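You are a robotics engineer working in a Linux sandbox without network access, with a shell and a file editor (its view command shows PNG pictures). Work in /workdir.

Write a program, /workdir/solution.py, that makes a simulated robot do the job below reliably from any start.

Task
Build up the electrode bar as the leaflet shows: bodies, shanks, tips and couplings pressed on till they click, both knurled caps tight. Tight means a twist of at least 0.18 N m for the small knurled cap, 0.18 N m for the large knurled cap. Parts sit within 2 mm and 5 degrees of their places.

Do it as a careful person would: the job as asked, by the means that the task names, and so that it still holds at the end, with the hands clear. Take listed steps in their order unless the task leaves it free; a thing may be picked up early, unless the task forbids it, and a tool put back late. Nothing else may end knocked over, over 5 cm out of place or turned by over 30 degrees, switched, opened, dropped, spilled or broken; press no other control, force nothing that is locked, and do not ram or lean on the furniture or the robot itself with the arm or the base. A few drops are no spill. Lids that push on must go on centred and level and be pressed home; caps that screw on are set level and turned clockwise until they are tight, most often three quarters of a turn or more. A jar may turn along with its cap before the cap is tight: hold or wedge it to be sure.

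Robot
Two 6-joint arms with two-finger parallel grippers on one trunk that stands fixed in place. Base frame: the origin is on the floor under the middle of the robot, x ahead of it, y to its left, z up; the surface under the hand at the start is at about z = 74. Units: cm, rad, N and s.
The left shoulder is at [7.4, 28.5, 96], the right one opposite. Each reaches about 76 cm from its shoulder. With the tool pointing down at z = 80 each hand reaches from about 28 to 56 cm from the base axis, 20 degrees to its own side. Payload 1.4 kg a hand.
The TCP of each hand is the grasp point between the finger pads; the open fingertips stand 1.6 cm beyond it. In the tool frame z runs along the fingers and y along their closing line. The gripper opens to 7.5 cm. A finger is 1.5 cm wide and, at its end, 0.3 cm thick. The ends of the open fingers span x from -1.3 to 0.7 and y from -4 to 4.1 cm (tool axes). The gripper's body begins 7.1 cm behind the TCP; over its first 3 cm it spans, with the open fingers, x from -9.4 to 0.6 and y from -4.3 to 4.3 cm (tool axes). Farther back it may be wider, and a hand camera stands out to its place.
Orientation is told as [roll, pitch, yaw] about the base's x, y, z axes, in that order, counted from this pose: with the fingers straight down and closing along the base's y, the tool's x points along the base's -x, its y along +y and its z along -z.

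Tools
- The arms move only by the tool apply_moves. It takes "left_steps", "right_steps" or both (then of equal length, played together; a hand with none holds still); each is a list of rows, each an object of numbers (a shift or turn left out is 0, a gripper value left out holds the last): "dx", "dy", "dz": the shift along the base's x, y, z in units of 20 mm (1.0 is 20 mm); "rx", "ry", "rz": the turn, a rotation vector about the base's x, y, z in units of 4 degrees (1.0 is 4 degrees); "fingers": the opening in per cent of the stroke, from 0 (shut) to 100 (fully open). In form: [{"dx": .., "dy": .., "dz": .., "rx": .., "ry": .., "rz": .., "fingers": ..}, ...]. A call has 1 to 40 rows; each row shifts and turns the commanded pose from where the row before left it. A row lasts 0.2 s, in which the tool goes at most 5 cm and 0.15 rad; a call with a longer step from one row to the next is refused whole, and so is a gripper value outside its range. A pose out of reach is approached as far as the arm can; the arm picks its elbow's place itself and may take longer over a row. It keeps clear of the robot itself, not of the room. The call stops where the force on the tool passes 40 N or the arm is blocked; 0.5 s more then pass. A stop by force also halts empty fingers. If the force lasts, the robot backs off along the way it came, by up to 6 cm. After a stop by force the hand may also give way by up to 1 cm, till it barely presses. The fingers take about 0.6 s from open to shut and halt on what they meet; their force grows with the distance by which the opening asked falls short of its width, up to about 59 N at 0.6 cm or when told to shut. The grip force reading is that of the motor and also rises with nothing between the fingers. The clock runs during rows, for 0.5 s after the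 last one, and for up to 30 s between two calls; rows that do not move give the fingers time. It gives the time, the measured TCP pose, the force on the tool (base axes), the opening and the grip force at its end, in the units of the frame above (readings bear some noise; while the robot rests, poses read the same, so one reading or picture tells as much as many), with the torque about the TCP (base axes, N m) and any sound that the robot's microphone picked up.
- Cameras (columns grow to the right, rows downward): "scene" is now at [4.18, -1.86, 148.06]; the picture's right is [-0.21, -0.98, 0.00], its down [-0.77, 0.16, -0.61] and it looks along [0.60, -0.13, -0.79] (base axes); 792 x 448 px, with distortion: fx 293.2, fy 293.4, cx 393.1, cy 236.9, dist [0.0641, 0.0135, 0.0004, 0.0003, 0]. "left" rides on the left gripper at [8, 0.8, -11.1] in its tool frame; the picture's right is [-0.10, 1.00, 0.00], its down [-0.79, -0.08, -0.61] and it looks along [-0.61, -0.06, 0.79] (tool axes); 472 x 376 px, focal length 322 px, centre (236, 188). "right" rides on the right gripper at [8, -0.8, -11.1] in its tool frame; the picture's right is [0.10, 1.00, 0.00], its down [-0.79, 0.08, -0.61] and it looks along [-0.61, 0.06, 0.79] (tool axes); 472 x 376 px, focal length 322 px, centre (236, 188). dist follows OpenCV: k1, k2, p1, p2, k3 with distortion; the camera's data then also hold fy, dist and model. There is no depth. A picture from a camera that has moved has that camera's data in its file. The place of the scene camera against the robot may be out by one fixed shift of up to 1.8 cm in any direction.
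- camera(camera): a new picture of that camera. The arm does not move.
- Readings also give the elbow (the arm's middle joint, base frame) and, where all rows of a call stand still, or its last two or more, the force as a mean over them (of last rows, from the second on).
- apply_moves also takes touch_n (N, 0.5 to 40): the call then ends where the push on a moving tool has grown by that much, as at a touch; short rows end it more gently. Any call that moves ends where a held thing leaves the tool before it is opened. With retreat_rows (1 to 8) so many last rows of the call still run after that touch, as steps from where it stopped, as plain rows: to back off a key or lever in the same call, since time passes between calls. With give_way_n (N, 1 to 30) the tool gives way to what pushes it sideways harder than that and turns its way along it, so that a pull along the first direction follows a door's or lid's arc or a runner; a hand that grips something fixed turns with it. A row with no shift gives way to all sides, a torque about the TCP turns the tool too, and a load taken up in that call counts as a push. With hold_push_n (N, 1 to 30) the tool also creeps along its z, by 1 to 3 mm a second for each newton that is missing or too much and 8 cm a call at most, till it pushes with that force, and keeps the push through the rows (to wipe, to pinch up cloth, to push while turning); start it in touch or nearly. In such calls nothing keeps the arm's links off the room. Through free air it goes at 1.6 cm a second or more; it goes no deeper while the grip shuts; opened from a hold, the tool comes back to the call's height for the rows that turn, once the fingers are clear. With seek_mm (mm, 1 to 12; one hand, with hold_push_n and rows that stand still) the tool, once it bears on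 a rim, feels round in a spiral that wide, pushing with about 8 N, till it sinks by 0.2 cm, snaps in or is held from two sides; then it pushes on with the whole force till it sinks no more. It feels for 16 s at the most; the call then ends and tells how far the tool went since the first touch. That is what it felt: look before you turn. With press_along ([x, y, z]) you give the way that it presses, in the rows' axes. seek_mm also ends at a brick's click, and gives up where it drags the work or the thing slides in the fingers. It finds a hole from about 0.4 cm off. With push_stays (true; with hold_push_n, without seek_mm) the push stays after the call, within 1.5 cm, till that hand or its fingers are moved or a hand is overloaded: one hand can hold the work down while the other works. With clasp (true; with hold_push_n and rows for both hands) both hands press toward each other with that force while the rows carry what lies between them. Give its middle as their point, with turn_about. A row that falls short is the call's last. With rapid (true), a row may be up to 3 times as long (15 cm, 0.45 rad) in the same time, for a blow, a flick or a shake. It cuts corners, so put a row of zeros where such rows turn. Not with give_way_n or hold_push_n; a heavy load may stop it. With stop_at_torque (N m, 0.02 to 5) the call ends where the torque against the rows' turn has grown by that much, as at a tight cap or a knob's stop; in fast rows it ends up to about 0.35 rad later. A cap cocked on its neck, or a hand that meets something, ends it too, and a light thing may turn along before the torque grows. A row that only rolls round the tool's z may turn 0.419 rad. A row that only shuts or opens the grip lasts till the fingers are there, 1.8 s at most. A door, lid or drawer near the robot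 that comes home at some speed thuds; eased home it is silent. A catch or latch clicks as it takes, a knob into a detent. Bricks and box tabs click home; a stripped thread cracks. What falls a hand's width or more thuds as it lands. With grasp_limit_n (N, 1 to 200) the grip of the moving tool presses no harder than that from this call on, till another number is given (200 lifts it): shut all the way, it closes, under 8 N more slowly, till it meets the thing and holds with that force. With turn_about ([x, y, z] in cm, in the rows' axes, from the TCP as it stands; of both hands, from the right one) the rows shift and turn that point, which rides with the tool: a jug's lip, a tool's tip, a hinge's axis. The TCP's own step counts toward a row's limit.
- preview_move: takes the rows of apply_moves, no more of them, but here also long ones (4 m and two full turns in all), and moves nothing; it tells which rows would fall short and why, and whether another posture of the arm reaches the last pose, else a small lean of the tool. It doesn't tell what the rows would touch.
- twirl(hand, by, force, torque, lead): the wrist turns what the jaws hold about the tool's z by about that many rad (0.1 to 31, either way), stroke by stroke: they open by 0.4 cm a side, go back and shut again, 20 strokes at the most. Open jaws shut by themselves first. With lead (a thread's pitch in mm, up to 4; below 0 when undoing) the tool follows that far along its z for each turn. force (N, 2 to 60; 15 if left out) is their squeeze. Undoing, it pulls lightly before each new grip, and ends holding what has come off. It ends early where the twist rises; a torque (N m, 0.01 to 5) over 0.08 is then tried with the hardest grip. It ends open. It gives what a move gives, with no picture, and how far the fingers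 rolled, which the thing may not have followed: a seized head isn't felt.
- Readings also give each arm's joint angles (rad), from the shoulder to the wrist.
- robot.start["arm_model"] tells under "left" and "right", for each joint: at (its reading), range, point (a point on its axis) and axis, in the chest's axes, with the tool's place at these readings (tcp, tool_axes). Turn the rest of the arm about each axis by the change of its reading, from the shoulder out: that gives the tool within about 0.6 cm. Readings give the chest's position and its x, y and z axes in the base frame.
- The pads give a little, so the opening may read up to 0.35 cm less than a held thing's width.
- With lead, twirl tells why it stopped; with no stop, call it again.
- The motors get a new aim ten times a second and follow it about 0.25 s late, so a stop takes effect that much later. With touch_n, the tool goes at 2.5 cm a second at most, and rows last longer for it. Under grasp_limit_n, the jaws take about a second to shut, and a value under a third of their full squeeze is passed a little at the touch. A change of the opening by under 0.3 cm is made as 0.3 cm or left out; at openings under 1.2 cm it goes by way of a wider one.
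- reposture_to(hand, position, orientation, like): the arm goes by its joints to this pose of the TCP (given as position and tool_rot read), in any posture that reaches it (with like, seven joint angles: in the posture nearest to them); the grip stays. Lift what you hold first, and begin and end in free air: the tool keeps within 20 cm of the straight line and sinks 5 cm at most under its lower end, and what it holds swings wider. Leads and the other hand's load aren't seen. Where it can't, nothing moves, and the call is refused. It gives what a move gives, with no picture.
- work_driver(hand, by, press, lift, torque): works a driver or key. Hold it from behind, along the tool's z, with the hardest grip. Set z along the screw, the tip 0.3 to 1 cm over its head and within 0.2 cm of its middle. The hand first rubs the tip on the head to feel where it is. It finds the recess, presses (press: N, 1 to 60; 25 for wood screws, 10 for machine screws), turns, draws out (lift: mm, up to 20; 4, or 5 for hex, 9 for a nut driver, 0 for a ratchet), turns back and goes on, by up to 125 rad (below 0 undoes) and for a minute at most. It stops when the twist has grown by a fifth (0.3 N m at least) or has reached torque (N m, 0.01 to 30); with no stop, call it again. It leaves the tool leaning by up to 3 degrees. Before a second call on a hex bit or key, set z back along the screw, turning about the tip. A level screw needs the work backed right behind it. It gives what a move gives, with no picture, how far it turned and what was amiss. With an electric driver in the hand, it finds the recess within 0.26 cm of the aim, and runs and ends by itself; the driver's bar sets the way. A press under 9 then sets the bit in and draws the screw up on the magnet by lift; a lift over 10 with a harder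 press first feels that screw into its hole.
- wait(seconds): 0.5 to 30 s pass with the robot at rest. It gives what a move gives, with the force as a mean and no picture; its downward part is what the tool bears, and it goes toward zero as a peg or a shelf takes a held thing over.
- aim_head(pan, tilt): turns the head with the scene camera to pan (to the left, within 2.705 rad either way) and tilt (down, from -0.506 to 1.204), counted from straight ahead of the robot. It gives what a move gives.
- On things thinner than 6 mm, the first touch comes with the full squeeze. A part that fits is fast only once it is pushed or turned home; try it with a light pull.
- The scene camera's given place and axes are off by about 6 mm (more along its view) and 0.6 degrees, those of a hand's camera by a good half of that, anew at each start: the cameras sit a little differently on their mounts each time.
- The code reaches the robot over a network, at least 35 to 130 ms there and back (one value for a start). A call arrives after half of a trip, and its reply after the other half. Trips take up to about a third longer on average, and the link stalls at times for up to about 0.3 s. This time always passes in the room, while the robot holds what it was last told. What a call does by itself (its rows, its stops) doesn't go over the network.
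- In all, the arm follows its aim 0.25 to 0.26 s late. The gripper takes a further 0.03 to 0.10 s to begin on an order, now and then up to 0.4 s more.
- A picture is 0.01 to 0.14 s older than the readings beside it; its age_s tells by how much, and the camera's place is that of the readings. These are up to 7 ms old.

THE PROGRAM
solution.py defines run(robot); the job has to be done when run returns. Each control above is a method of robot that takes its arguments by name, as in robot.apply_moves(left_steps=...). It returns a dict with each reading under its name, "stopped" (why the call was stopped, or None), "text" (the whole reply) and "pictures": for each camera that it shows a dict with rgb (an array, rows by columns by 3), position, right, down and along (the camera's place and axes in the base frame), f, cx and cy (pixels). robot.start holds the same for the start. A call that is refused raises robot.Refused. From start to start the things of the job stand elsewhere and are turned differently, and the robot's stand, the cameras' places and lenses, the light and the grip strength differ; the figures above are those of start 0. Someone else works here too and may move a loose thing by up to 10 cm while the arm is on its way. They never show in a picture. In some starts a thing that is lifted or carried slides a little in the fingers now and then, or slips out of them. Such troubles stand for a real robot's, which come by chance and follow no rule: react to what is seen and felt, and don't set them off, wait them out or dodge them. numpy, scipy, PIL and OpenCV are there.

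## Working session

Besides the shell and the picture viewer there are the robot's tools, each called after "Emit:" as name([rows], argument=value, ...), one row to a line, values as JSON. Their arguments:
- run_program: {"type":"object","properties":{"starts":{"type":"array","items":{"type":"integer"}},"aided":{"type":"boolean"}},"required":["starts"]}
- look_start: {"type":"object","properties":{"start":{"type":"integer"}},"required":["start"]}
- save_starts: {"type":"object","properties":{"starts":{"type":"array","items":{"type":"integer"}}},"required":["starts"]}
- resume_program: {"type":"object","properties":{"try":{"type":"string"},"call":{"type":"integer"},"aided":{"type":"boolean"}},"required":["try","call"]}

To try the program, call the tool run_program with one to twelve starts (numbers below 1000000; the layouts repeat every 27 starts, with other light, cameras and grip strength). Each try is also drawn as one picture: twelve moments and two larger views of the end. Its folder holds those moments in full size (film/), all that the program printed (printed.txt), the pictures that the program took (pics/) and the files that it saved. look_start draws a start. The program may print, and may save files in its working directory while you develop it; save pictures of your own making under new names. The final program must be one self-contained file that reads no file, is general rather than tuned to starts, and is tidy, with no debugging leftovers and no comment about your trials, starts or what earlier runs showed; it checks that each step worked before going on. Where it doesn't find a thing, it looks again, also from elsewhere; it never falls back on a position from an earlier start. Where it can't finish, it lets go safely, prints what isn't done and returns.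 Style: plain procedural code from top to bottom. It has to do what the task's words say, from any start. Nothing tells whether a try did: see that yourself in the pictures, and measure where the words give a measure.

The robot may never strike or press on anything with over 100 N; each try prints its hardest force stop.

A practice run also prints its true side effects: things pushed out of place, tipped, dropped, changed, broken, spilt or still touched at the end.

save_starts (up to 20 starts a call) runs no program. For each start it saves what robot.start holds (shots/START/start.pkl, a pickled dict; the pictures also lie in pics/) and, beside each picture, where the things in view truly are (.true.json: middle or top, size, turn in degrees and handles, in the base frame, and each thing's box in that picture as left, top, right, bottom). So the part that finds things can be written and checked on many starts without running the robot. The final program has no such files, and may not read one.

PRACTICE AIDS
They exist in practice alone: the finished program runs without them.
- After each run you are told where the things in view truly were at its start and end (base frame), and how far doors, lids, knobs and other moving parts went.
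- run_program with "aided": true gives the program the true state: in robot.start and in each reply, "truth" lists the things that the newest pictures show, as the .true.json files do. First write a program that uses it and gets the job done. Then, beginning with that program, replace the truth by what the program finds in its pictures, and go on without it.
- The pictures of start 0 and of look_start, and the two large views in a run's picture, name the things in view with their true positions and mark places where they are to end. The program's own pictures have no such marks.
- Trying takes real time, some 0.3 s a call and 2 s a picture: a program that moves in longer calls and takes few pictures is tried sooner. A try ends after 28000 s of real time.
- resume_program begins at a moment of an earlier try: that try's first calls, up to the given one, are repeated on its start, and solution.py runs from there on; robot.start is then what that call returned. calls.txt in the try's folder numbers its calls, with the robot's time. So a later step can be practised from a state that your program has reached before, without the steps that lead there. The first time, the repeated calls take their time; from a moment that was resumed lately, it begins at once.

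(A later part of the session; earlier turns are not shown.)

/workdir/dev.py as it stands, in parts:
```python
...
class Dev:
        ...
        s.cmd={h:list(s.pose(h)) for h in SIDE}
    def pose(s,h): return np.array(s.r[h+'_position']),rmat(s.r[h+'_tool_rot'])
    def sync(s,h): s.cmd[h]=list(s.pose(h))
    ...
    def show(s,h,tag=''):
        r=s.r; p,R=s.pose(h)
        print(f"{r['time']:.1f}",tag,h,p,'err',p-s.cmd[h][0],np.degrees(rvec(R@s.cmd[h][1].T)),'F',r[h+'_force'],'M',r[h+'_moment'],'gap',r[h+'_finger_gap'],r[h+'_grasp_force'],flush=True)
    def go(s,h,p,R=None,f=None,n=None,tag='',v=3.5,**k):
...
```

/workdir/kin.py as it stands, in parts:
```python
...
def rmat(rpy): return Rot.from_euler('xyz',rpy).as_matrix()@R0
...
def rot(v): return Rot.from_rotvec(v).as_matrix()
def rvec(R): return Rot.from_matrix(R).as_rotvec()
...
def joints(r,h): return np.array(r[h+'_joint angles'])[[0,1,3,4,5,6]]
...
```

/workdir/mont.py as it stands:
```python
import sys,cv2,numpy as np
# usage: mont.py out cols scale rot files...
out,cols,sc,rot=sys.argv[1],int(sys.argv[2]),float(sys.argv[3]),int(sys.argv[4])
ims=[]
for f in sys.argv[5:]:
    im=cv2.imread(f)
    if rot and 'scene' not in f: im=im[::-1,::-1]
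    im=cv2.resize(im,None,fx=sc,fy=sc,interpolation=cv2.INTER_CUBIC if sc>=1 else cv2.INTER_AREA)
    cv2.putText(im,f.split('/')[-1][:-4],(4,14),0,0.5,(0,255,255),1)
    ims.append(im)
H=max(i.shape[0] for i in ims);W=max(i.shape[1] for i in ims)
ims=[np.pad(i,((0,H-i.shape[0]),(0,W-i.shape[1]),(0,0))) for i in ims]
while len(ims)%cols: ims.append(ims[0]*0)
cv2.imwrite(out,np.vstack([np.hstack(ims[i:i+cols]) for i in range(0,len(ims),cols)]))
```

View /workdir/tmp/a.png

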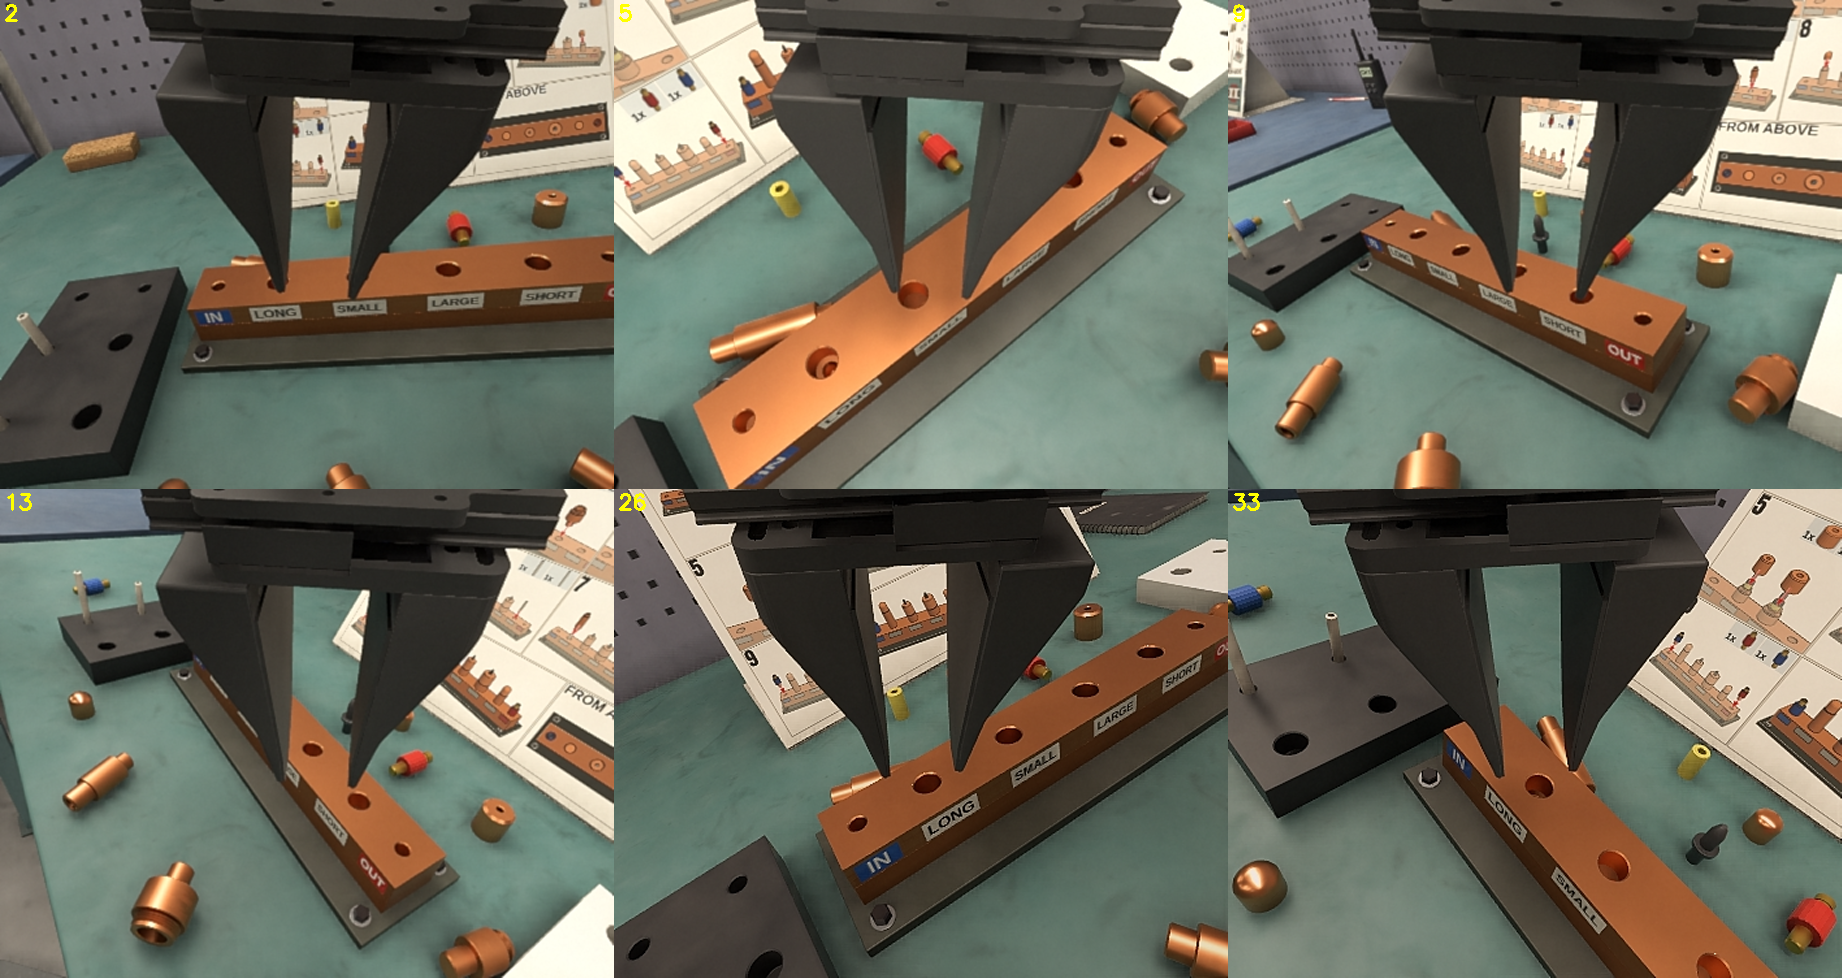

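View /workdir/tmp/b.png

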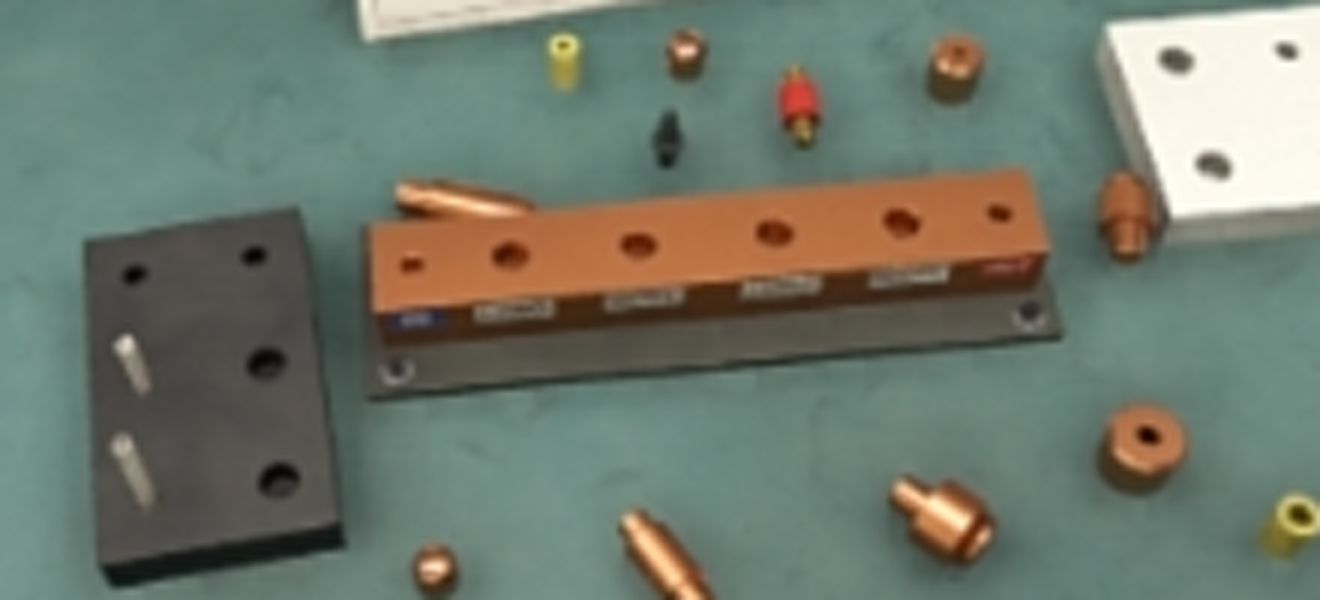

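```bash
cd /workdir; python3 - <<'E'
import pickle,cv2,numpy as np
np.set_printoptions(precision=2,suppress=True)
log=pickle.load(open('runs/006_start0/log.pkl','rb'))
c=log[0]['pic']
K=np.array([[c['f'],0,c['cx']],[0,c['fy'],c['cy']],[0,0,1]])
def bp(X,Y,z):
    u=np.array([[[300+X/6-.42+.5,190+Y/6-.42+.5]]]); n=cv2.undistortPoints(u,K,c['dist'])[0,0]
    d=c['right']*n[0]+c['down']*n[1]+c['along']; return c['position']+d*(z-c['position'][2])/d[2]
print('bush',bp(563,45,76.8),'tip',bp(435,565,75.3),'cap',bp(1145,435,76.8))
for z in (78.4,):
  P=[bp(*p,z) for p in [(370,225),(1028,170),(1048,250),(378,312),(412,264),(510,255),(638,245),(773,233),(902,222),(1000,213)]]+[bp(*p,74.8) for p in [(368,393),(1062,333),(397,370),(1030,313),(385,345),(1036,290)]]
  o=np.mean(P[4:10],0); ey=P[4]-P[9]; ey/=np.linalg.norm(ey); ex=np.cross(ey,[0,0,1]); print(o,ey)
  for p in P: print(np.array([(p-o)@ex,(p-o)@ey]))
E
```

```text
bush [63.09 -6.96 76.8 ] tip [35.35  1.48 75.3 ] cap [ 37.89 -30.58  76.8 ]
[ 49.26 -12.39  78.4 ] [-0.  1.  0.]
[ 2.42 15.78]
[  2.34 -15.97]
[ -2.29 -15.75]
[-2.46 15.64]
[ 0.01 13.93]
[0.04 9.32]
[-0.02  3.27]
[-0.01 -3.16]
[-0.02 -9.33]
[  0.01 -14.04]
[-4.63 16.52]
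[ -4.76 -16.65]
[-3.53 15.1 ]
[ -3.51 -15.42]
[-2.1  15.59]
[ -2.25 -16.03]
```

```bash
cd /workdir; python3 - <<'E'
import pickle,cv2,numpy as np
# gripper appearance at the open gap: median over starts
for h in ('left','right'):
    A=np.array([pickle.load(open(f'shots/{s}/start.pkl','rb'))['pictures'][h]['rgb'] for s in range(20)])
    a=np.log((A[...,0]+5.)/(A[...,1]+5.))
    cv2.imwrite(f'tmp/med_{h}.png',np.median(A,0)[...,::-1].astype(np.uint8))
log=pickle.load(open('runs/004_start0/log.pkl','rb'))
ims=[log[i][1]['pictures'][h]['rgb'][...,::-1] for i,h in ((15,'right'),(17,'left'),(22,'left'))]
ims=[cv2.resize(cv2.convertScaleAbs(i[100:],alpha=1.8),None,fx=2,fy=2,interpolation=cv2.INTER_CUBIC) for i in ims]
ims.append(cv2.resize(cv2.convertScaleAbs(cv2.imread('tmp/med_right.png')[100:],alpha=1.8),None,fx=2,fy=2))
cv2.imwrite('tmp/a.png',np.vstack([np.hstack(ims[:2]),np.hstack(ims[2:])]))
E
python3 mont.py tmp/b.png 2 1 0 runs/006_start0/film/03*.png runs/006_start0/film/08*.png
```

```text
(no output)
```

View /workdir/tmp/a.png

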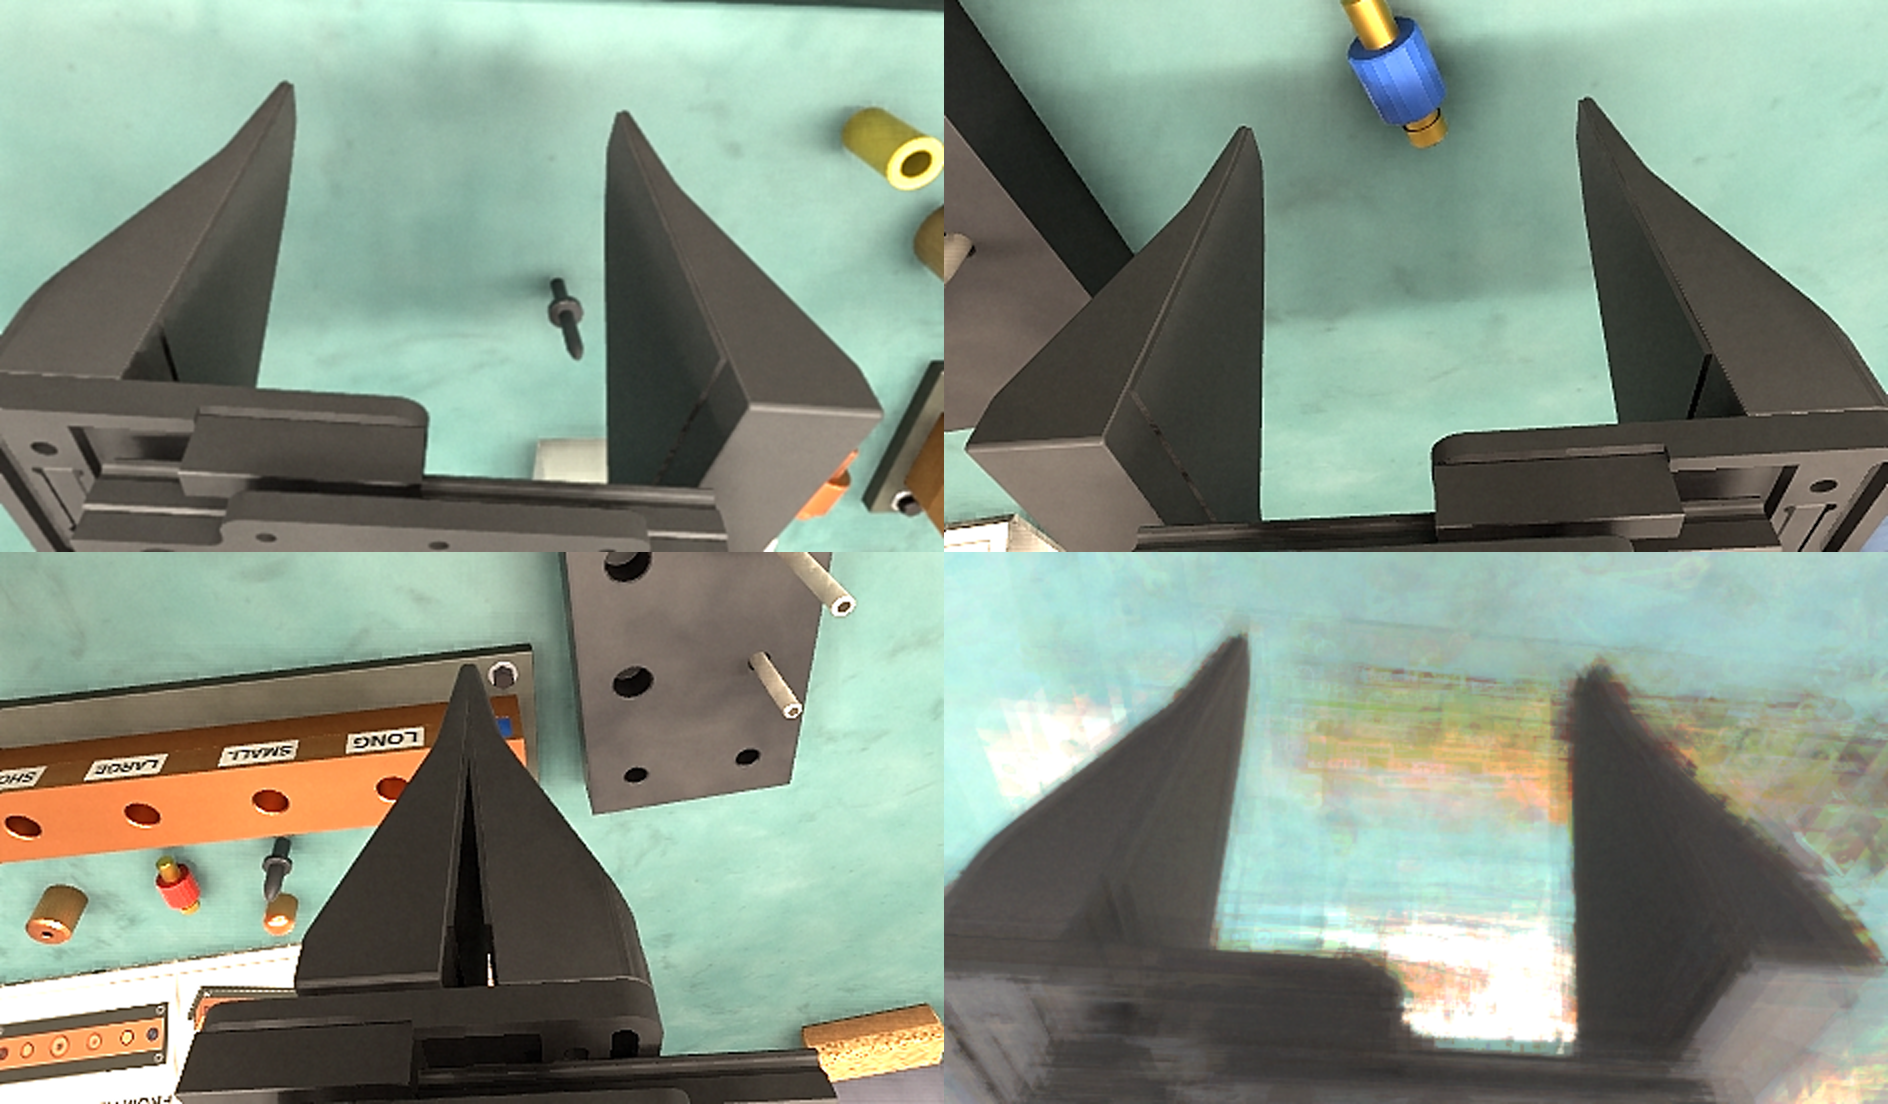

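View /workdir/tmp/b.png

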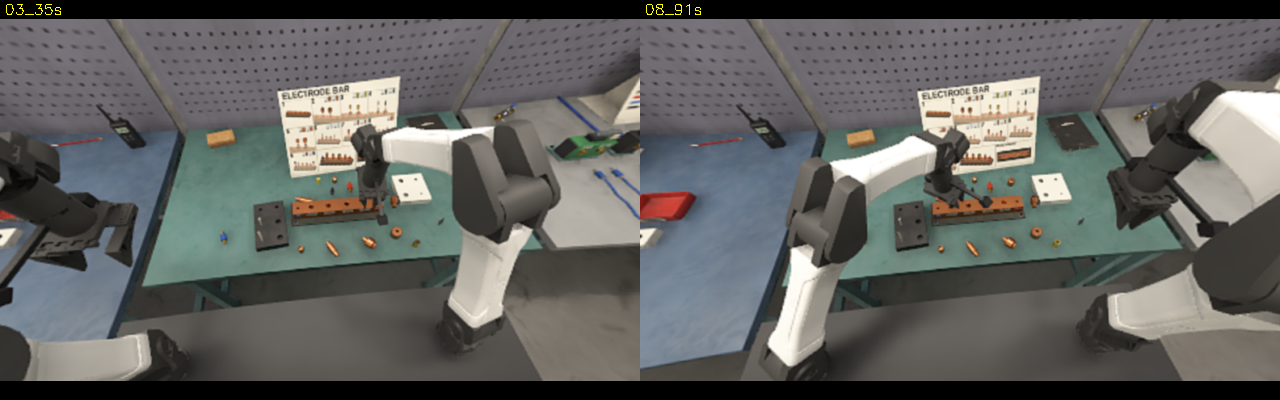

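```bash
cd /workdir; cat > vis.py <<'E'
import numpy as np, cv2
from kin import *
class Cam:
    def __init__(s,pic):
        s.p=np.array(pic['position'],float); M=np.array([pic['right'],pic['down'],pic['along']]).T
        U,_,V=np.linalg.svd(M); s.R=U@V
        s.f=pic['f']; s.c=np.array([pic['cx']-.5,pic['cy']-.5]); s.k=pic.get('dist')
        s.rgb=pic['rgb']; s.im=cv2.GaussianBlur(pic['rgb'].astype(np.float32),(0,0),0.6)
        s.mask=np.zeros(s.rgb.shape[:2],np.uint8)
    def pr(s,Y):
        n=Y[...,:2]/np.maximum(Y[...,2:],0.5)
        if s.k is not None:
            r=(n*n).sum(-1,keepdims=True); n=n*(1+s.k[0]*r+s.k[1]*r*r)
        return n*s.f+s.c
    def proj(s,X): return s.pr((X-s.p)@s.R)
def sample(im,uv):
    sh=uv.shape[:-1]; m=uv.reshape(sh[0],-1,2).astype(np.float32)
    return cv2.remap(im,m[...,0],m[...,1],cv2.INTER_LINEAR,borderMode=cv2.BORDER_REPLICATE).reshape(sh+im.shape[2:])
def find_edges(im,uv,nr,reach,pol=None):
    s=np.arange(-reach-1,reach+1.01,.5); t=nr[:,::-1]*[1,-1]
    P=uv[:,None]+s[None,:,None]*nr[:,None]
    pr=(sample(im,P)+sample(im,P+t[:,None])+sample(im,P-t[:,None]))/3
    g=pr[:,2:]-pr[:,:-2]; s=s[1:-1]
    m=np.linalg.norm(g,axis=2)
    if pol is not None:
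        has=np.abs(pol).sum(1)>0
        m=np.where(has[:,None]&((g*pol[:,None]).sum(2)<0),0,m)
    pk=np.zeros_like(m); pk[:,1:-1]=np.where((m[:,1:-1]>=m[:,2:])&(m[:,1:-1]>m[:,:-2]),m[:,1:-1],0)
    i=np.clip(np.argmax(np.minimum(pk,25)*np.exp(-.5*(s/(reach*.7))**2),1),1,len(s)-2); k=np.arange(len(uv))
    a,b,c=m[k,i-1],m[k,i],m[k,i+1]
    return s[i]+.25*np.clip((a-c)/np.minimum(a-2*b+c,-1e-3),-1,1),pk[k,i]
def finger_pts(g):
    return np.array([[.3,g,1.6],[-.9,g,1.6],[.3,g+.3,1.6],[.7,g,-.5],[.7,g+.8,-.8],[.7,g+2.6,-5.5],[.7,g,-7],[.7,g+2.6,-7],[-7.5,g,-7],[-7.5,g+2.6,-7]])
def hand_mask(cam,p,R,gap,grow=6):
    m=cam.mask
    for s in (1,-1):
        cv2.fillConvexPoly(m,cv2.convexHull(cam.proj(p+(finger_pts(gap/2)*[1,s,1])@R.T).astype(np.int32)),1)
    cv2.fillConvexPoly(m,cv2.convexHull(cam.proj(p+np.array([[x,y,z] for x in(-9,.8) for y in(-5.5,5.5) for z in(-6.3,-9)])@R.T).astype(np.int32)),1)
    cam.mask=cv2.dilate(m,np.ones((2*grow+1,)*2,np.uint8))
G=dict(w=2.3,l=15.4,h=4.4,pw=4.6,pl=16.2,ph=.8,y1=3.1,y2=9.1,y3=13.6,r1=.75,r2=.8,r3=.5,lw=1.8,lz0=2.6,lz1=4.0)
def bar_edges(G,step=.5):
    X,T,P,N,I=[],[],[],[],[]
    def seg(a,b,out,faces,pol,name):
        a,b=np.array(a,float),np.array(b,float); n=max(2,int(round(np.linalg.norm(b-a)/step))); 
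        n=CNT.setdefault((name,step),n)
        for t in (np.arange(n)+.5)/n: X.append(a+(b-a)*t);T.append(out);P.append(pol);N.append(faces);I.append(name)
    g=type('g',(),G); U=(0,0,1); cu=(-1,.5,.5); no=(0,0,0)
    for s in (1,-1):
        seg((s*g.w,-g.l,g.h),(s*g.w,g.l,g.h),((0,1,0),(s,0,0)),U,(-1,0,0),f'topx{s}')
        seg((-g.w,s*g.l,g.h),(g.w,s*g.l,g.h),((1,0,0),(0,s,0)),U,(-1,0,0),f'topy{s}')
        seg((s*g.w,-g.l,g.ph),(s*g.w,g.l,g.ph),((0,1,0),(s,0,0)),(s,0,0),(-1,.5,.5),f'botx{s}')
        seg((-g.w,s*g.l,g.ph),(g.w,s*g.l,g.ph),((1,0,0),(0,s,0)),(0,s,0),(-1,.5,.5),f'boty{s}')
        seg((s*g.pw,-g.pl,g.ph),(s*g.pw,g.pl,g.ph),((0,1,0),(s,0,0)),U,no,f'pltx{s}')
        seg((-g.pw,s*g.pl,g.ph),(g.pw,s*g.pl,g.ph),((1,0,0),(0,s,0)),U,no,f'plty{s}')
        seg((s*g.pw,-g.pl,0),(s*g.pw,g.pl,0),((0,1,0),(s,0,0)),(s,0,0),(0,1,1),f'plbx{s}')
        for k,(y,r) in enumerate(((g.y1,g.r1),(g.y2,g.r2),(g.y3,g.r3))):
            for a in np.arange(16)*np.pi/8:
                o=np.array([np.cos(a),np.sin(a),0]); X.append(np.array([0,s*y,g.h])+r*o);T.append(((-o[1],o[0],0),o));P.append(no);N.append(U);I.append(f'hole{k}{s}')
        for k,y in enumerate((s*g.y1,s*g.y2)):
            for z,o in ((g.lz0,-1),(g.lz1,1)): seg((-g.w,y-g.lw,z),(-g.w,y+g.lw,z),((0,1,0),(0,0,o)),(-1,0,0),(0,-1,-1),f'labz{k}{s}{o}')
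            for o in (1,-1): seg((-g.w,y+o*g.lw,g.lz0),(-g.w,y+o*g.lw,g.lz1),((0,0,1),(0,o,0)),(-1,0,0),(0,-1,-1),f'laby{k}{s}{o}')
    T=np.array(T,float)
    return np.array(X),T[:,0],T[:,1],np.array(N,float),np.array(P,float),np.array(I)
CNT={}
def blocked(X,C,lo,hi):
    d=C-X; d=np.where(np.abs(d)<1e-9,1e-9,d); a,b=(lo-X)/d,(hi-X)/d
    t0,t1=np.minimum(a,b).max(1),np.maximum(a,b).min(1)
    return (t1>t0)&(t1>0)&(t0<1)
def bar_visible(cam,E,G):
    X,T,O,N,P,I=E; v=cam.p-X; v/=np.linalg.norm(v,axis=1,keepdims=True)
    okk=((v*N).sum(1)>.2)&~blocked(X,cam.p,np.array([-G['w']+.02,-G['l']+.02,0]),np.array([G['w']-.02,G['l']-.02,G['h']-.02]))
    uv=cam.proj(X); H,W=cam.mask.shape
    okk&=(uv>3).all(1)&(uv[:,0]<W-4)&(uv[:,1]<H-4)&(((X-cam.p)@cam.R)[:,2]>3)
    okk[okk]=cam.mask[uv[okk,1].astype(int),uv[okk,0].astype(int)]==0
    t=cam.proj(X+T*.01)-uv; n=t[:,::-1]*[1,-1]; n/=np.linalg.norm(n,axis=1,keepdims=True)+1e-12
    n*=np.sign(((cam.proj(X+O*.01)-uv)*n).sum(1))[:,None]
    return okk,uv,n
def jac(cam,X,n):
    Y=(X-cam.p)@cam.R; z=Y[:,2:]
    g=np.hstack([n,-(n*Y[:,:2]/z).sum(1,keepdims=True)])*cam.f/z; g=g@cam.R.T
    return np.hstack([-g,-np.cross(X-cam.p,g)])
def fit_bar(cam,E,G,reaches=(12,10,8,6,4,3,2,2),prior=(1.5,.1)):
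    p0,Ra=cam.p.copy(),cam.R.copy(); W0=np.diag([1/prior[0]**2]*3+[1/prior[1]**2]*3)
    for reach in reaches:
        v,uv,n=bar_visible(cam,E,G)
        if v.sum()<20: return None
        d,st=find_edges(cam.im,uv[v],n[v],reach,E[4][v]); J=jac(cam,E[0][v],n[v]); x=np.zeros(6)
        x0=np.r_[cam.p-p0,rvec(cam.R@Ra.T)]
        for sc in (reach*.5,reach*.3,max(.35,reach*.15),max(.35,reach*.15)):
            w=np.minimum(st/12,1)*(st>3)/(1+((d-J@x)/sc)**2)**2/sc**2*.2
            A=J.T@(J*w[:,None])+W0; x=np.linalg.solve(A,J.T@(w*d)-W0@x0)
        cam.p=cam.p+x[:3]; cam.R=rot(x[3:])@cam.R
    res=d-J@x
    return dict(v=v,uv=uv[v]+n[v]*d[:,None],n=n[v],res=res,st=st,inl=((abs(res)<.8)&(st>3)).mean(),cov=np.linalg.inv(A))
def coarse_bar(cam,G):
    L=np.log(cam.im+8); warm=np.clip((L[...,0]-L[...,1]-.15)*6,-1,1)*(cam.mask==0); warm=cv2.resize(warm.astype(np.float32),None,fx=.25,fy=.25,interpolation=cv2.INTER_AREA)
    B=np.array([[x*G['w'],y*G['l'],z] for x in(1,-1) for y in(1,-1) for z in(G['ph'],G['h'])]); best=(-1e9,)
    Ra=cam.R.copy()
    for r in np.arange(-6,6.1,1.5):
      for a in np.arange(-7,7.1,1):
        for b in np.arange(-7,7.1,1):
            cam.R=Ra@rot(np.radians([a,b,r])); m=np.zeros(warm.shape,np.uint8)
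            cv2.fillConvexPoly(m,cv2.convexHull(((cam.proj(B)-1.5)*4).astype(np.int32)),1,shift=4)
            sc=(warm*m).sum()-.3*(a*a+b*b)
            if sc>best[0]: best=(sc,cam.R)
    cam.R=best[1]
E
cat > barfit.py <<'E'
import pickle,sys
from vis import *
from scipy.optimize import least_squares
np.set_printoptions(precision=2,suppress=True,linewidth=170)
O=np.array([47.9,-11.0,74.]); cams=[]
for run in ('0','27','54'):
    for i,e in enumerate(pickle.load(open(f'runs/006_start{run}/log.pkl','rb'))[1:]):
        h=e['cam']; c=Cam(e['pic']); r=e['r']; hand_mask(c,np.array(r[h+'_position']),rmat(r[h+'_tool_rot']),r[h+'_finger_gap'])
        c.p=c.p-O; c.p0,c.R0=c.p.copy(),c.R.copy(); c.e=e; c.run=run; coarse_bar(c,G); cams.append(c)
for it in range(6):
    E=bar_edges(G)
    F=[fit_bar(c,E,G,(12,10,8,6,4,3) if it<3 else (4,3,2)) for c in cams]
    print(np.percentile([f['inl'] for f in F],[0,10,50,90]))
    keys=list(G); A=np.zeros((len(keys),)*2); b=np.zeros(len(keys))
    dX=[(bar_edges({**G,k:G[k]+.01})[0]-E[0])/.01 for k in keys]
    thr=np.percentile([f['inl'] for f in F],25)
    for c,f in zip(cams,F):
        if f['inl']<thr: continue
        v=f['v']; Jc=jac(c,E[0][v],f['n']); Jg=np.array([(-Jc[:,:3]*d[v]).sum(1) for d in dX]).T
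        w=np.minimum(f['st']/12,1)/(1+(f['res']/(2 if it<3 else .7))**2)**2
        H=np.linalg.inv(Jc.T@(Jc*w[:,None])); Jr=Jg-Jc@H@(Jc.T@(Jg*w[:,None]))
        A+=Jr.T@(Jr*w[:,None]); b+=Jr.T@(w*f['res'])
    A[keys.index('y3'),keys.index('y3')]+=1e9
    x=np.linalg.solve(A+np.eye(len(keys)),b)
    for k,d in zip(keys,x): G[k]+=d
    print({k:round(v,2) for k,v in G.items()})
pickle.dump((G,[(c.run,c.e['cam'],c.e['r'],c.p0+O,c.R0,c.p,c.R,f['inl'],f['cov'],c.e['cmd']) for c,f in zip(cams,F)]),open('tmp/barfit.pkl','wb'))
ims=[]
for i in (1,4,8,12,25,32):
    c,f=cams[i],F[i]; im=cv2.resize(c.rgb[...,::-1],None,fx=1.3,fy=1.3); im[cv2.resize(c.mask,None,fx=1.3,fy=1.3)>0]//=2
    for u,r in zip(c.proj(E[0][f['v']]),f['res']): cv2.circle(im,tuple(((u+.5)*1.3).astype(int)),1,(0,255,0) if abs(r)<.8 else (255,0,255),-1)
    ims.append(im[::-1,::-1])
cv2.imwrite('tmp/a.png',np.vstack([np.hstack(ims[i:i+3]) for i in (0,3)]))
E
time python3 barfit.py
```

```text
[0.51 0.67 0.79 0.89]
{'w': np.float64(2.32), 'l': np.float64(15.41), 'h': np.float64(4.16), 'pw': np.float64(4.69), 'pl': np.float64(16.25), 'ph': np.float64(0.7), 'y1': np.float64(3.14), 'y2': np.float64(9.09), 'y3': np.float64(13.6), 'r1': np.float64(0.78), 'r2': np.float64(0.8), 'r3': np.float64(0.5), 'lw': np.float64(1.8), 'lz0': np.float64(2.47), 'lz1': np.float64(3.87)}
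[0.51 0.79 0.9  0.94]
{'w': np.float64(2.35), 'l': np.float64(15.41), 'h': np.float64(4.03), 'pw': np.float64(4.74), 'pl': np.float64(16.26), 'ph': np.float64(0.67), 'y1': np.float64(3.15), 'y2': np.float64(9.08), 'y3': np.float64(13.6), 'r1': np.float64(0.79), 'r2': np.float64(0.8), 'r3': np.float64(0.49), 'lw': np.float64(1.8), 'lz0': np.float64(2.41), 'lz1': np.float64(3.77)}
[0.55 0.82 0.92 0.96]
{'w': np.float64(2.36), 'l': np.float64(15.42), 'h': np.float64(4.0), 'pw': np.float64(4.76), 'pl': np.float64(16.27), 'ph': np.float64(0.66), 'y1': np.float64(3.16), 'y2': np.float64(9.08), 'y3': np.float64(13.6), 'r1': np.float64(0.8), 'r2': np.float64(0.79), 'r3': np.float64(0.48), 'lw': np.float64(1.8), 'lz0': np.float64(2.39), 'lz1': np.float64(3.74)}
[0.57 0.82 0.93 0.97]
{'w': np.float64(2.36), 'l': np.float64(15.42), 'h': np.float64(4.0), 'pw': np.float64(4.76), 'pl': np.float64(16.27), 'ph': np.float64(0.66), 'y1': np.float64(3.16), 'y2': np.float64(9.08), 'y3': np.float64(13.6), 'r1': np.float64(0.8), 'r2': np.float64(0.8), 'r3': np.float64(0.49), 'lw': np.float64(1.8), 'lz0': np.float64(2.39), 'lz1': np.float64(3.74)}
[0.58 0.82 0.93 0.97]
{'w': np.float64(2.36), 'l': np.float64(15.42), 'h': np.float64(4.0), 'pw': np.float64(4.76), 'pl': np.float64(16.28), 'ph': np.float64(0.66), 'y1': np.float64(3.16), 'y2': np.float64(9.09), 'y3': np.float64(13.6), 'r1': np.float64(0.81), 'r2': np.float64(0.8), 'r3': np.float64(0.49), 'lw': np.float64(1.8), 'lz0': np.float64(2.38), 'lz1': np.float64(3.74)}
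[0.59 0.82 0.93 0.96]
{'w': np.float64(2.36), 'l': np.float64(15.43), 'h': np.float64(4.0), 'pw': np.float64(4.76), 'pl': np.float64(16.28), 'ph': np.float64(0.66), 'y1': np.float64(3.16), 'y2': np.float64(9.09), 'y3': np.float64(13.6), 'r1': np.float64(0.81), 'r2': np.float64(0.8), 'r3': np.float64(0.49), 'lw': np.float64(1.8), 'lz0': np.float64(2.38), 'lz1': np.float64(3.74)}
real	0m14.798s
user	0m14.280s
sys	0m0.587s
```

View /workdir/tmp/a.png

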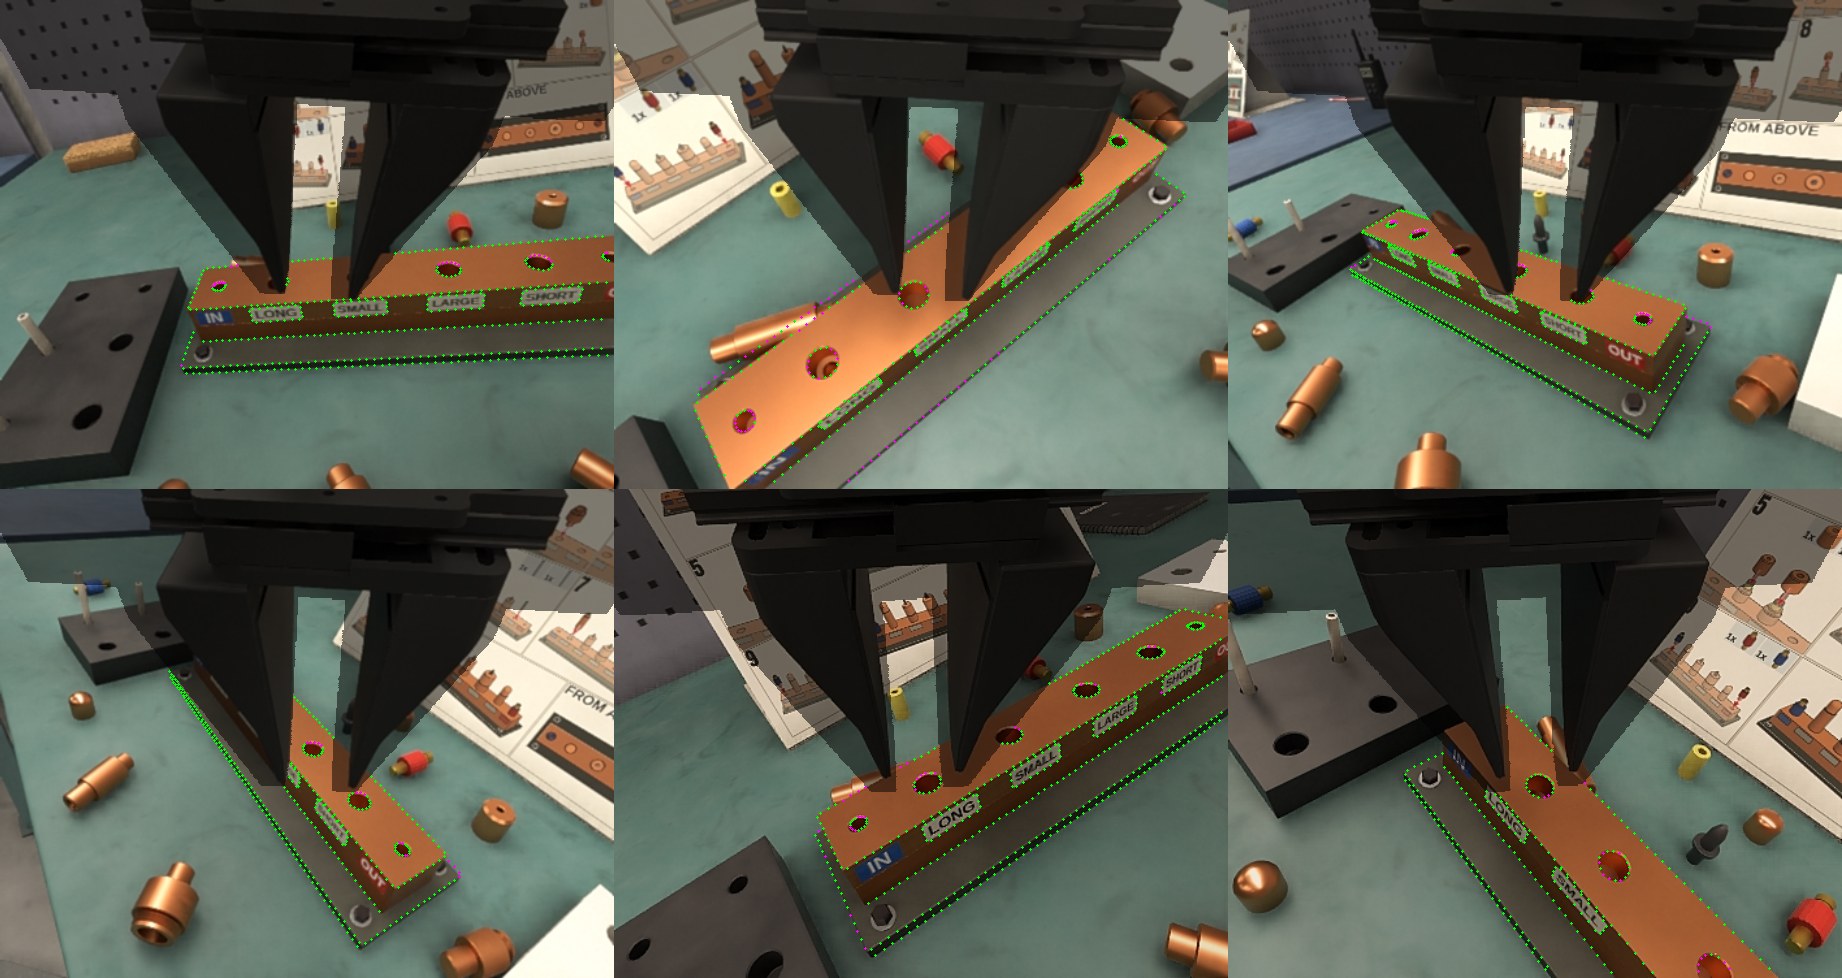

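```bash
cd /workdir; cat > kfit.py <<'E'
import pickle,sys
from vis import *
from scipy.optimize import least_squares
np.set_printoptions(precision=2,suppress=True,linewidth=170)
G,D=pickle.load(open('tmp/barfit.pkl','rb'))
def grav(h,q):
    p,R,P,A=fk(h,q,True)
    M=[((P[1]+P[2])/2,1.5,1),((P[2]+P[3])/2,1.0,2),((P[3]+P[4])/2,.45,3),(P[4]+R[:,2]*2,.4,4),(P[4]+R@[.5,0,8],.8,5)]
    return np.array([sum(np.cross(c-P[j],[0,0,-9.81*m/100])@A[j] for c,m,k in M if k>=j) for j in range(6)])
def apply(h,q,dq,p,R):
    _,_,P,A=fk(h,q,True)
    for j in range(5,-1,-1):
        Q=rot(A[j]*dq[j]); p=P[j]+Q@(p-P[j]); R=Q@R
    return p,R
for model in ('off','sag','sag+dir'):
 for run in ('0','27','54'):
  DD=[d for d in D if d[0]==run and d[7]>.8]
  Q=[joints(d[2],d[1]) for d in DD]; T=[grav(d[1],q) for d,q in zip(DD,Q)]
  idx={id(d):i for i,d in enumerate(D)}
  Dr=[np.sign(joints(d[2],d[1])-joints(D[idx[id(d)]-1][2],d[1])) for d in DD]
  def res(x,raw=False):
    out=[]
    for d,q,t,dr in zip(DD,Q,T,Dr):
        y=x[5:].reshape(2,-1)[int(d[1]=='left')]
        dq=y[:6]+(y[12:18]*t if 'sag' in model else 0)+(y[18:24]*dr if 'dir' in model else 0)
        p,R=apply(d[1],q,dq,d[3]+d[4]@y[6:9],d[4]@rot(y[9:12]))
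        B=Rz(x[3]); pm=x[:3]+B@d[5]*x[4]; Rm=B@d[6]
        e=np.r_[pm-p,rvec(Rm@R.T)]; e[:3]+=np.cross(e[3:],R[:,2]*14)
        out.append(e*[1,1,1,57.3,57.3,57.3])
    if raw: return np.array(out)
    Y=x[5:].reshape(2,-1)
    return np.r_[(np.array(out)/[.1,.1,.1,.3,.3,.3]).ravel(),(Y/np.r_[[.03]*6,[.3]*3,[.005]*3,[.03]*6,[.02]*6]).ravel()]
  x=np.r_[47.9,-11,74,0,1,np.zeros(48)]
  if model=='off': print('raw',res(x,True).mean(0),res(x,True).std(0))
  x=least_squares(res,x,loss='soft_l1').x
  print(model,run,x[:4],round(x[4],4),'rms',res(x,True).std(0))
  for y in x[5:].reshape(2,-1): print('    off',np.degrees(y[:6]),'cam',y[6:9],np.degrees(y[9:12]),'sag',np.degrees(y[12:18]),'dir',np.degrees(y[18:]))
print(np.mean(T,0),np.std(T,0))
E
time python3 kfit.py
```

```text
raw [-0.07 -0.42 -0.53  0.31  0.71 -1.19] [0.27 0.27 0.18 1.71 3.16 1.64]
off 0 [ 46.89 -12.08  73.92  -0.03] 1.019 rms [0.08 0.08 0.08 0.17 0.21 0.14]
    off [-1.97  0.39  0.71  3.35  0.17  2.99] cam [ 0.44  0.15 -0.56] [-0.25 -0.1  -0.09] sag [ 0. -0.  0.  0.  0.  0.] dir [-0. -0.  0.  0. -0. -0.]
    off [ 2.43 -0.24  0.43 -0.7   2.51  0.01] cam [-0.08 -0.48 -0.22] [-0.45  0.23  0.18] sag [0. 0. 0. 0. 0. 0.] dir [0. 0. 0. 0. 0. 0.]
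raw [ 0.21 -0.75 -0.62  0.12  1.09 -1.73] [0.17 0.33 0.26 1.51 3.11 1.75]
off 27 [ 46.8  -11.93  74.06  -0.03] 1.0158 rms [0.08 0.08 0.08 0.16 0.28 0.12]
    off [-1.8   0.29  0.63  3.6   0.1   3.42] cam [-0.12  0.04 -0.18] [-0.12 -0.23 -0.06] sag [ 0.  0. -0. -0. -0. -0.] dir [-0.  0.  0.  0.  0.  0.]
    off [ 2.27 -0.07  0.22 -0.43  2.28 -0.14] cam [-0.27 -0.06 -0.12] [-0.34 -0.11 -0.02] sag [0. 0. 0. 0. 0. 0.] dir [0. 0. 0. 0. 0. 0.]
raw [ 0.31 -0.65 -0.88  0.25  1.09 -1.27] [0.2  0.45 0.47 1.19 2.99 1.65]
off 54 [ 46.84 -12.05  73.91  -0.03] 1.0189 rms [0.1  0.27 0.08 0.18 0.32 0.11]
    off [-1.85  0.43  1.06  2.94  0.15  3.04] cam [-0.1  -0.16  0.08] [-0.03  0.22  0.33] sag [ 0. -0.  0.  0.  0.  0.] dir [ 0. -0.  0. -0.  0. -0.]
    off [ 2.42 -0.27  0.29 -0.51  2.39  0.29] cam [-0.17  0.03  0.2 ] [ 0.06 -0.27 -0.14] sag [0. 0. 0. 0. 0. 0.] dir [0. 0. 0. 0. 0. 0.]
sag 0 [ 46.87 -12.01  73.99  -0.03] 1.0197 rms [0.08 0.08 0.08 0.15 0.19 0.14]
    off [-1.89  0.16  0.01  3.53  0.18  3.01] cam [ 0.45  0.12 -0.55] [-0.24 -0.09 -0.08] sag [-0.    0.02  0.1   0.17  0.1   0.25] dir [-0.  0. -0. -0.  0. -0.]
    off [ 2.39 -1.21  0.61 -0.57  2.48  0.02] cam [-0.08 -0.59 -0.12] [-0.44  0.21  0.17] sag [-0.    0.05 -0.02  0.41  0.99  0.07] dir [0. 0. 0. 0. 0. 0.]
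sag 27 [ 46.76 -11.83  74.18  -0.03] 1.0167 rms [0.08 0.08 0.07 0.13 0.27 0.12]
    off [-1.67  0.04 -0.07  3.86  0.1   3.44] cam [-0.11  0.03 -0.2 ] [-0.11 -0.22 -0.05] sag [0.   0.02 0.09 0.11 0.17 0.12] dir [-0. -0. -0. -0.  0. -0.]
    off [ 2.24 -1.1   1.2  -0.3   2.31 -0.05] cam [-0.26 -0.11 -0.09] [-0.31 -0.14 -0.04] sag [ 0.    0.05 -0.14  0.16  0.69  0.17] dir [0. 0. 0. 0. 0. 0.]
sag 54 [ 46.75 -11.95  74.12  -0.03] 1.0191 rms [0.1  0.27 0.07 0.16 0.31 0.11]
    off [-1.69  0.08  0.05  3.21  0.17  3.1 ] cam [-0.1  -0.11  0.01] [-0.03  0.23  0.34] sag [ 0.    0.02  0.17 -0.15 -0.16  0.07] dir [-0. -0.  0. -0.  0. -0.]
    off [ 2.41 -1.7   1.25 -0.34  2.38  0.39] cam [-0.16 -0.04  0.26] [ 0.07 -0.3  -0.16] sag [ 0.    0.08 -0.13  0.33  0.73  0.18] dir [0. 0. 0. 0. 0. 0.]
sag+dir 0 [ 46.85 -12.05  74.12  -0.04] 1.0121 rms [0.07 0.05 0.07 0.15 0.19 0.11]
    off [-1.83  0.09 -0.05  3.72  0.19  3.13] cam [ 0.42  0.1  -0.41] [-0.25 -0.09 -0.08] sag [ 0.    0.03  0.08  0.06 -0.03  0.18] dir [-0.13 -0.05  0.02 -0.02 -0.04 -0.06]
    off [ 2.47 -0.64  0.06 -0.49  2.46 -0.  ] cam [-0.05 -0.51 -0.1 ] [-0.46  0.23  0.17] sag [ 0.    0.04 -0.01  0.39  0.86 -0.06] dir [-0.13  0.01  0.03  0.01 -0.06 -0.03]
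sag+dir 27 [ 46.73 -11.84  74.32  -0.03] 1.0091 rms [0.08 0.05 0.06 0.13 0.26 0.08]
    off [-1.56 -0.03 -0.06  4.05  0.12  3.58] cam [-0.14  0.03 -0.06] [-0.11 -0.22 -0.05] sag [-0.    0.03  0.06 -0.04  0.03  0.1 ] dir [-0.13 -0.07 -0.   -0.03 -0.04 -0.04]
    off [ 2.34 -0.44  0.58 -0.27  2.31 -0.03] cam [-0.23 -0.02 -0.06] [-0.32 -0.13 -0.05] sag [-0.    0.02 -0.08  0.13  0.63 -0.02] dir [-0.14  0.05  0.04  0.01 -0.06 -0.07]
sag+dir 54 [ 46.74 -12.    74.27  -0.03] 1.013 rms [0.09 0.24 0.06 0.16 0.31 0.09]
    off [-1.69  0.08 -0.11  3.43  0.17  3.2 ] cam [-0.12 -0.12  0.09] [-0.05  0.22  0.33] sag [ 0.    0.02  0.17 -0.27 -0.38  0.08] dir [-0.11 -0.02  0.02 -0.02 -0.07 -0.02]
    off [ 2.51 -0.96  0.38 -0.16  2.35  0.37] cam [-0.13  0.06  0.26] [ 0.06 -0.26 -0.15] sag [-0.    0.04 -0.06  0.16  0.45  0.04] dir [-0.13  0.04  0.04 -0.04 -0.11 -0.05]
[ 0.   10.05  5.56  0.39  0.05 -0.  ] [0.   1.9  0.15 0.16 0.13 0.01]
real	1m12.628s
user	1m30.996s
sys	0m0.136s
```

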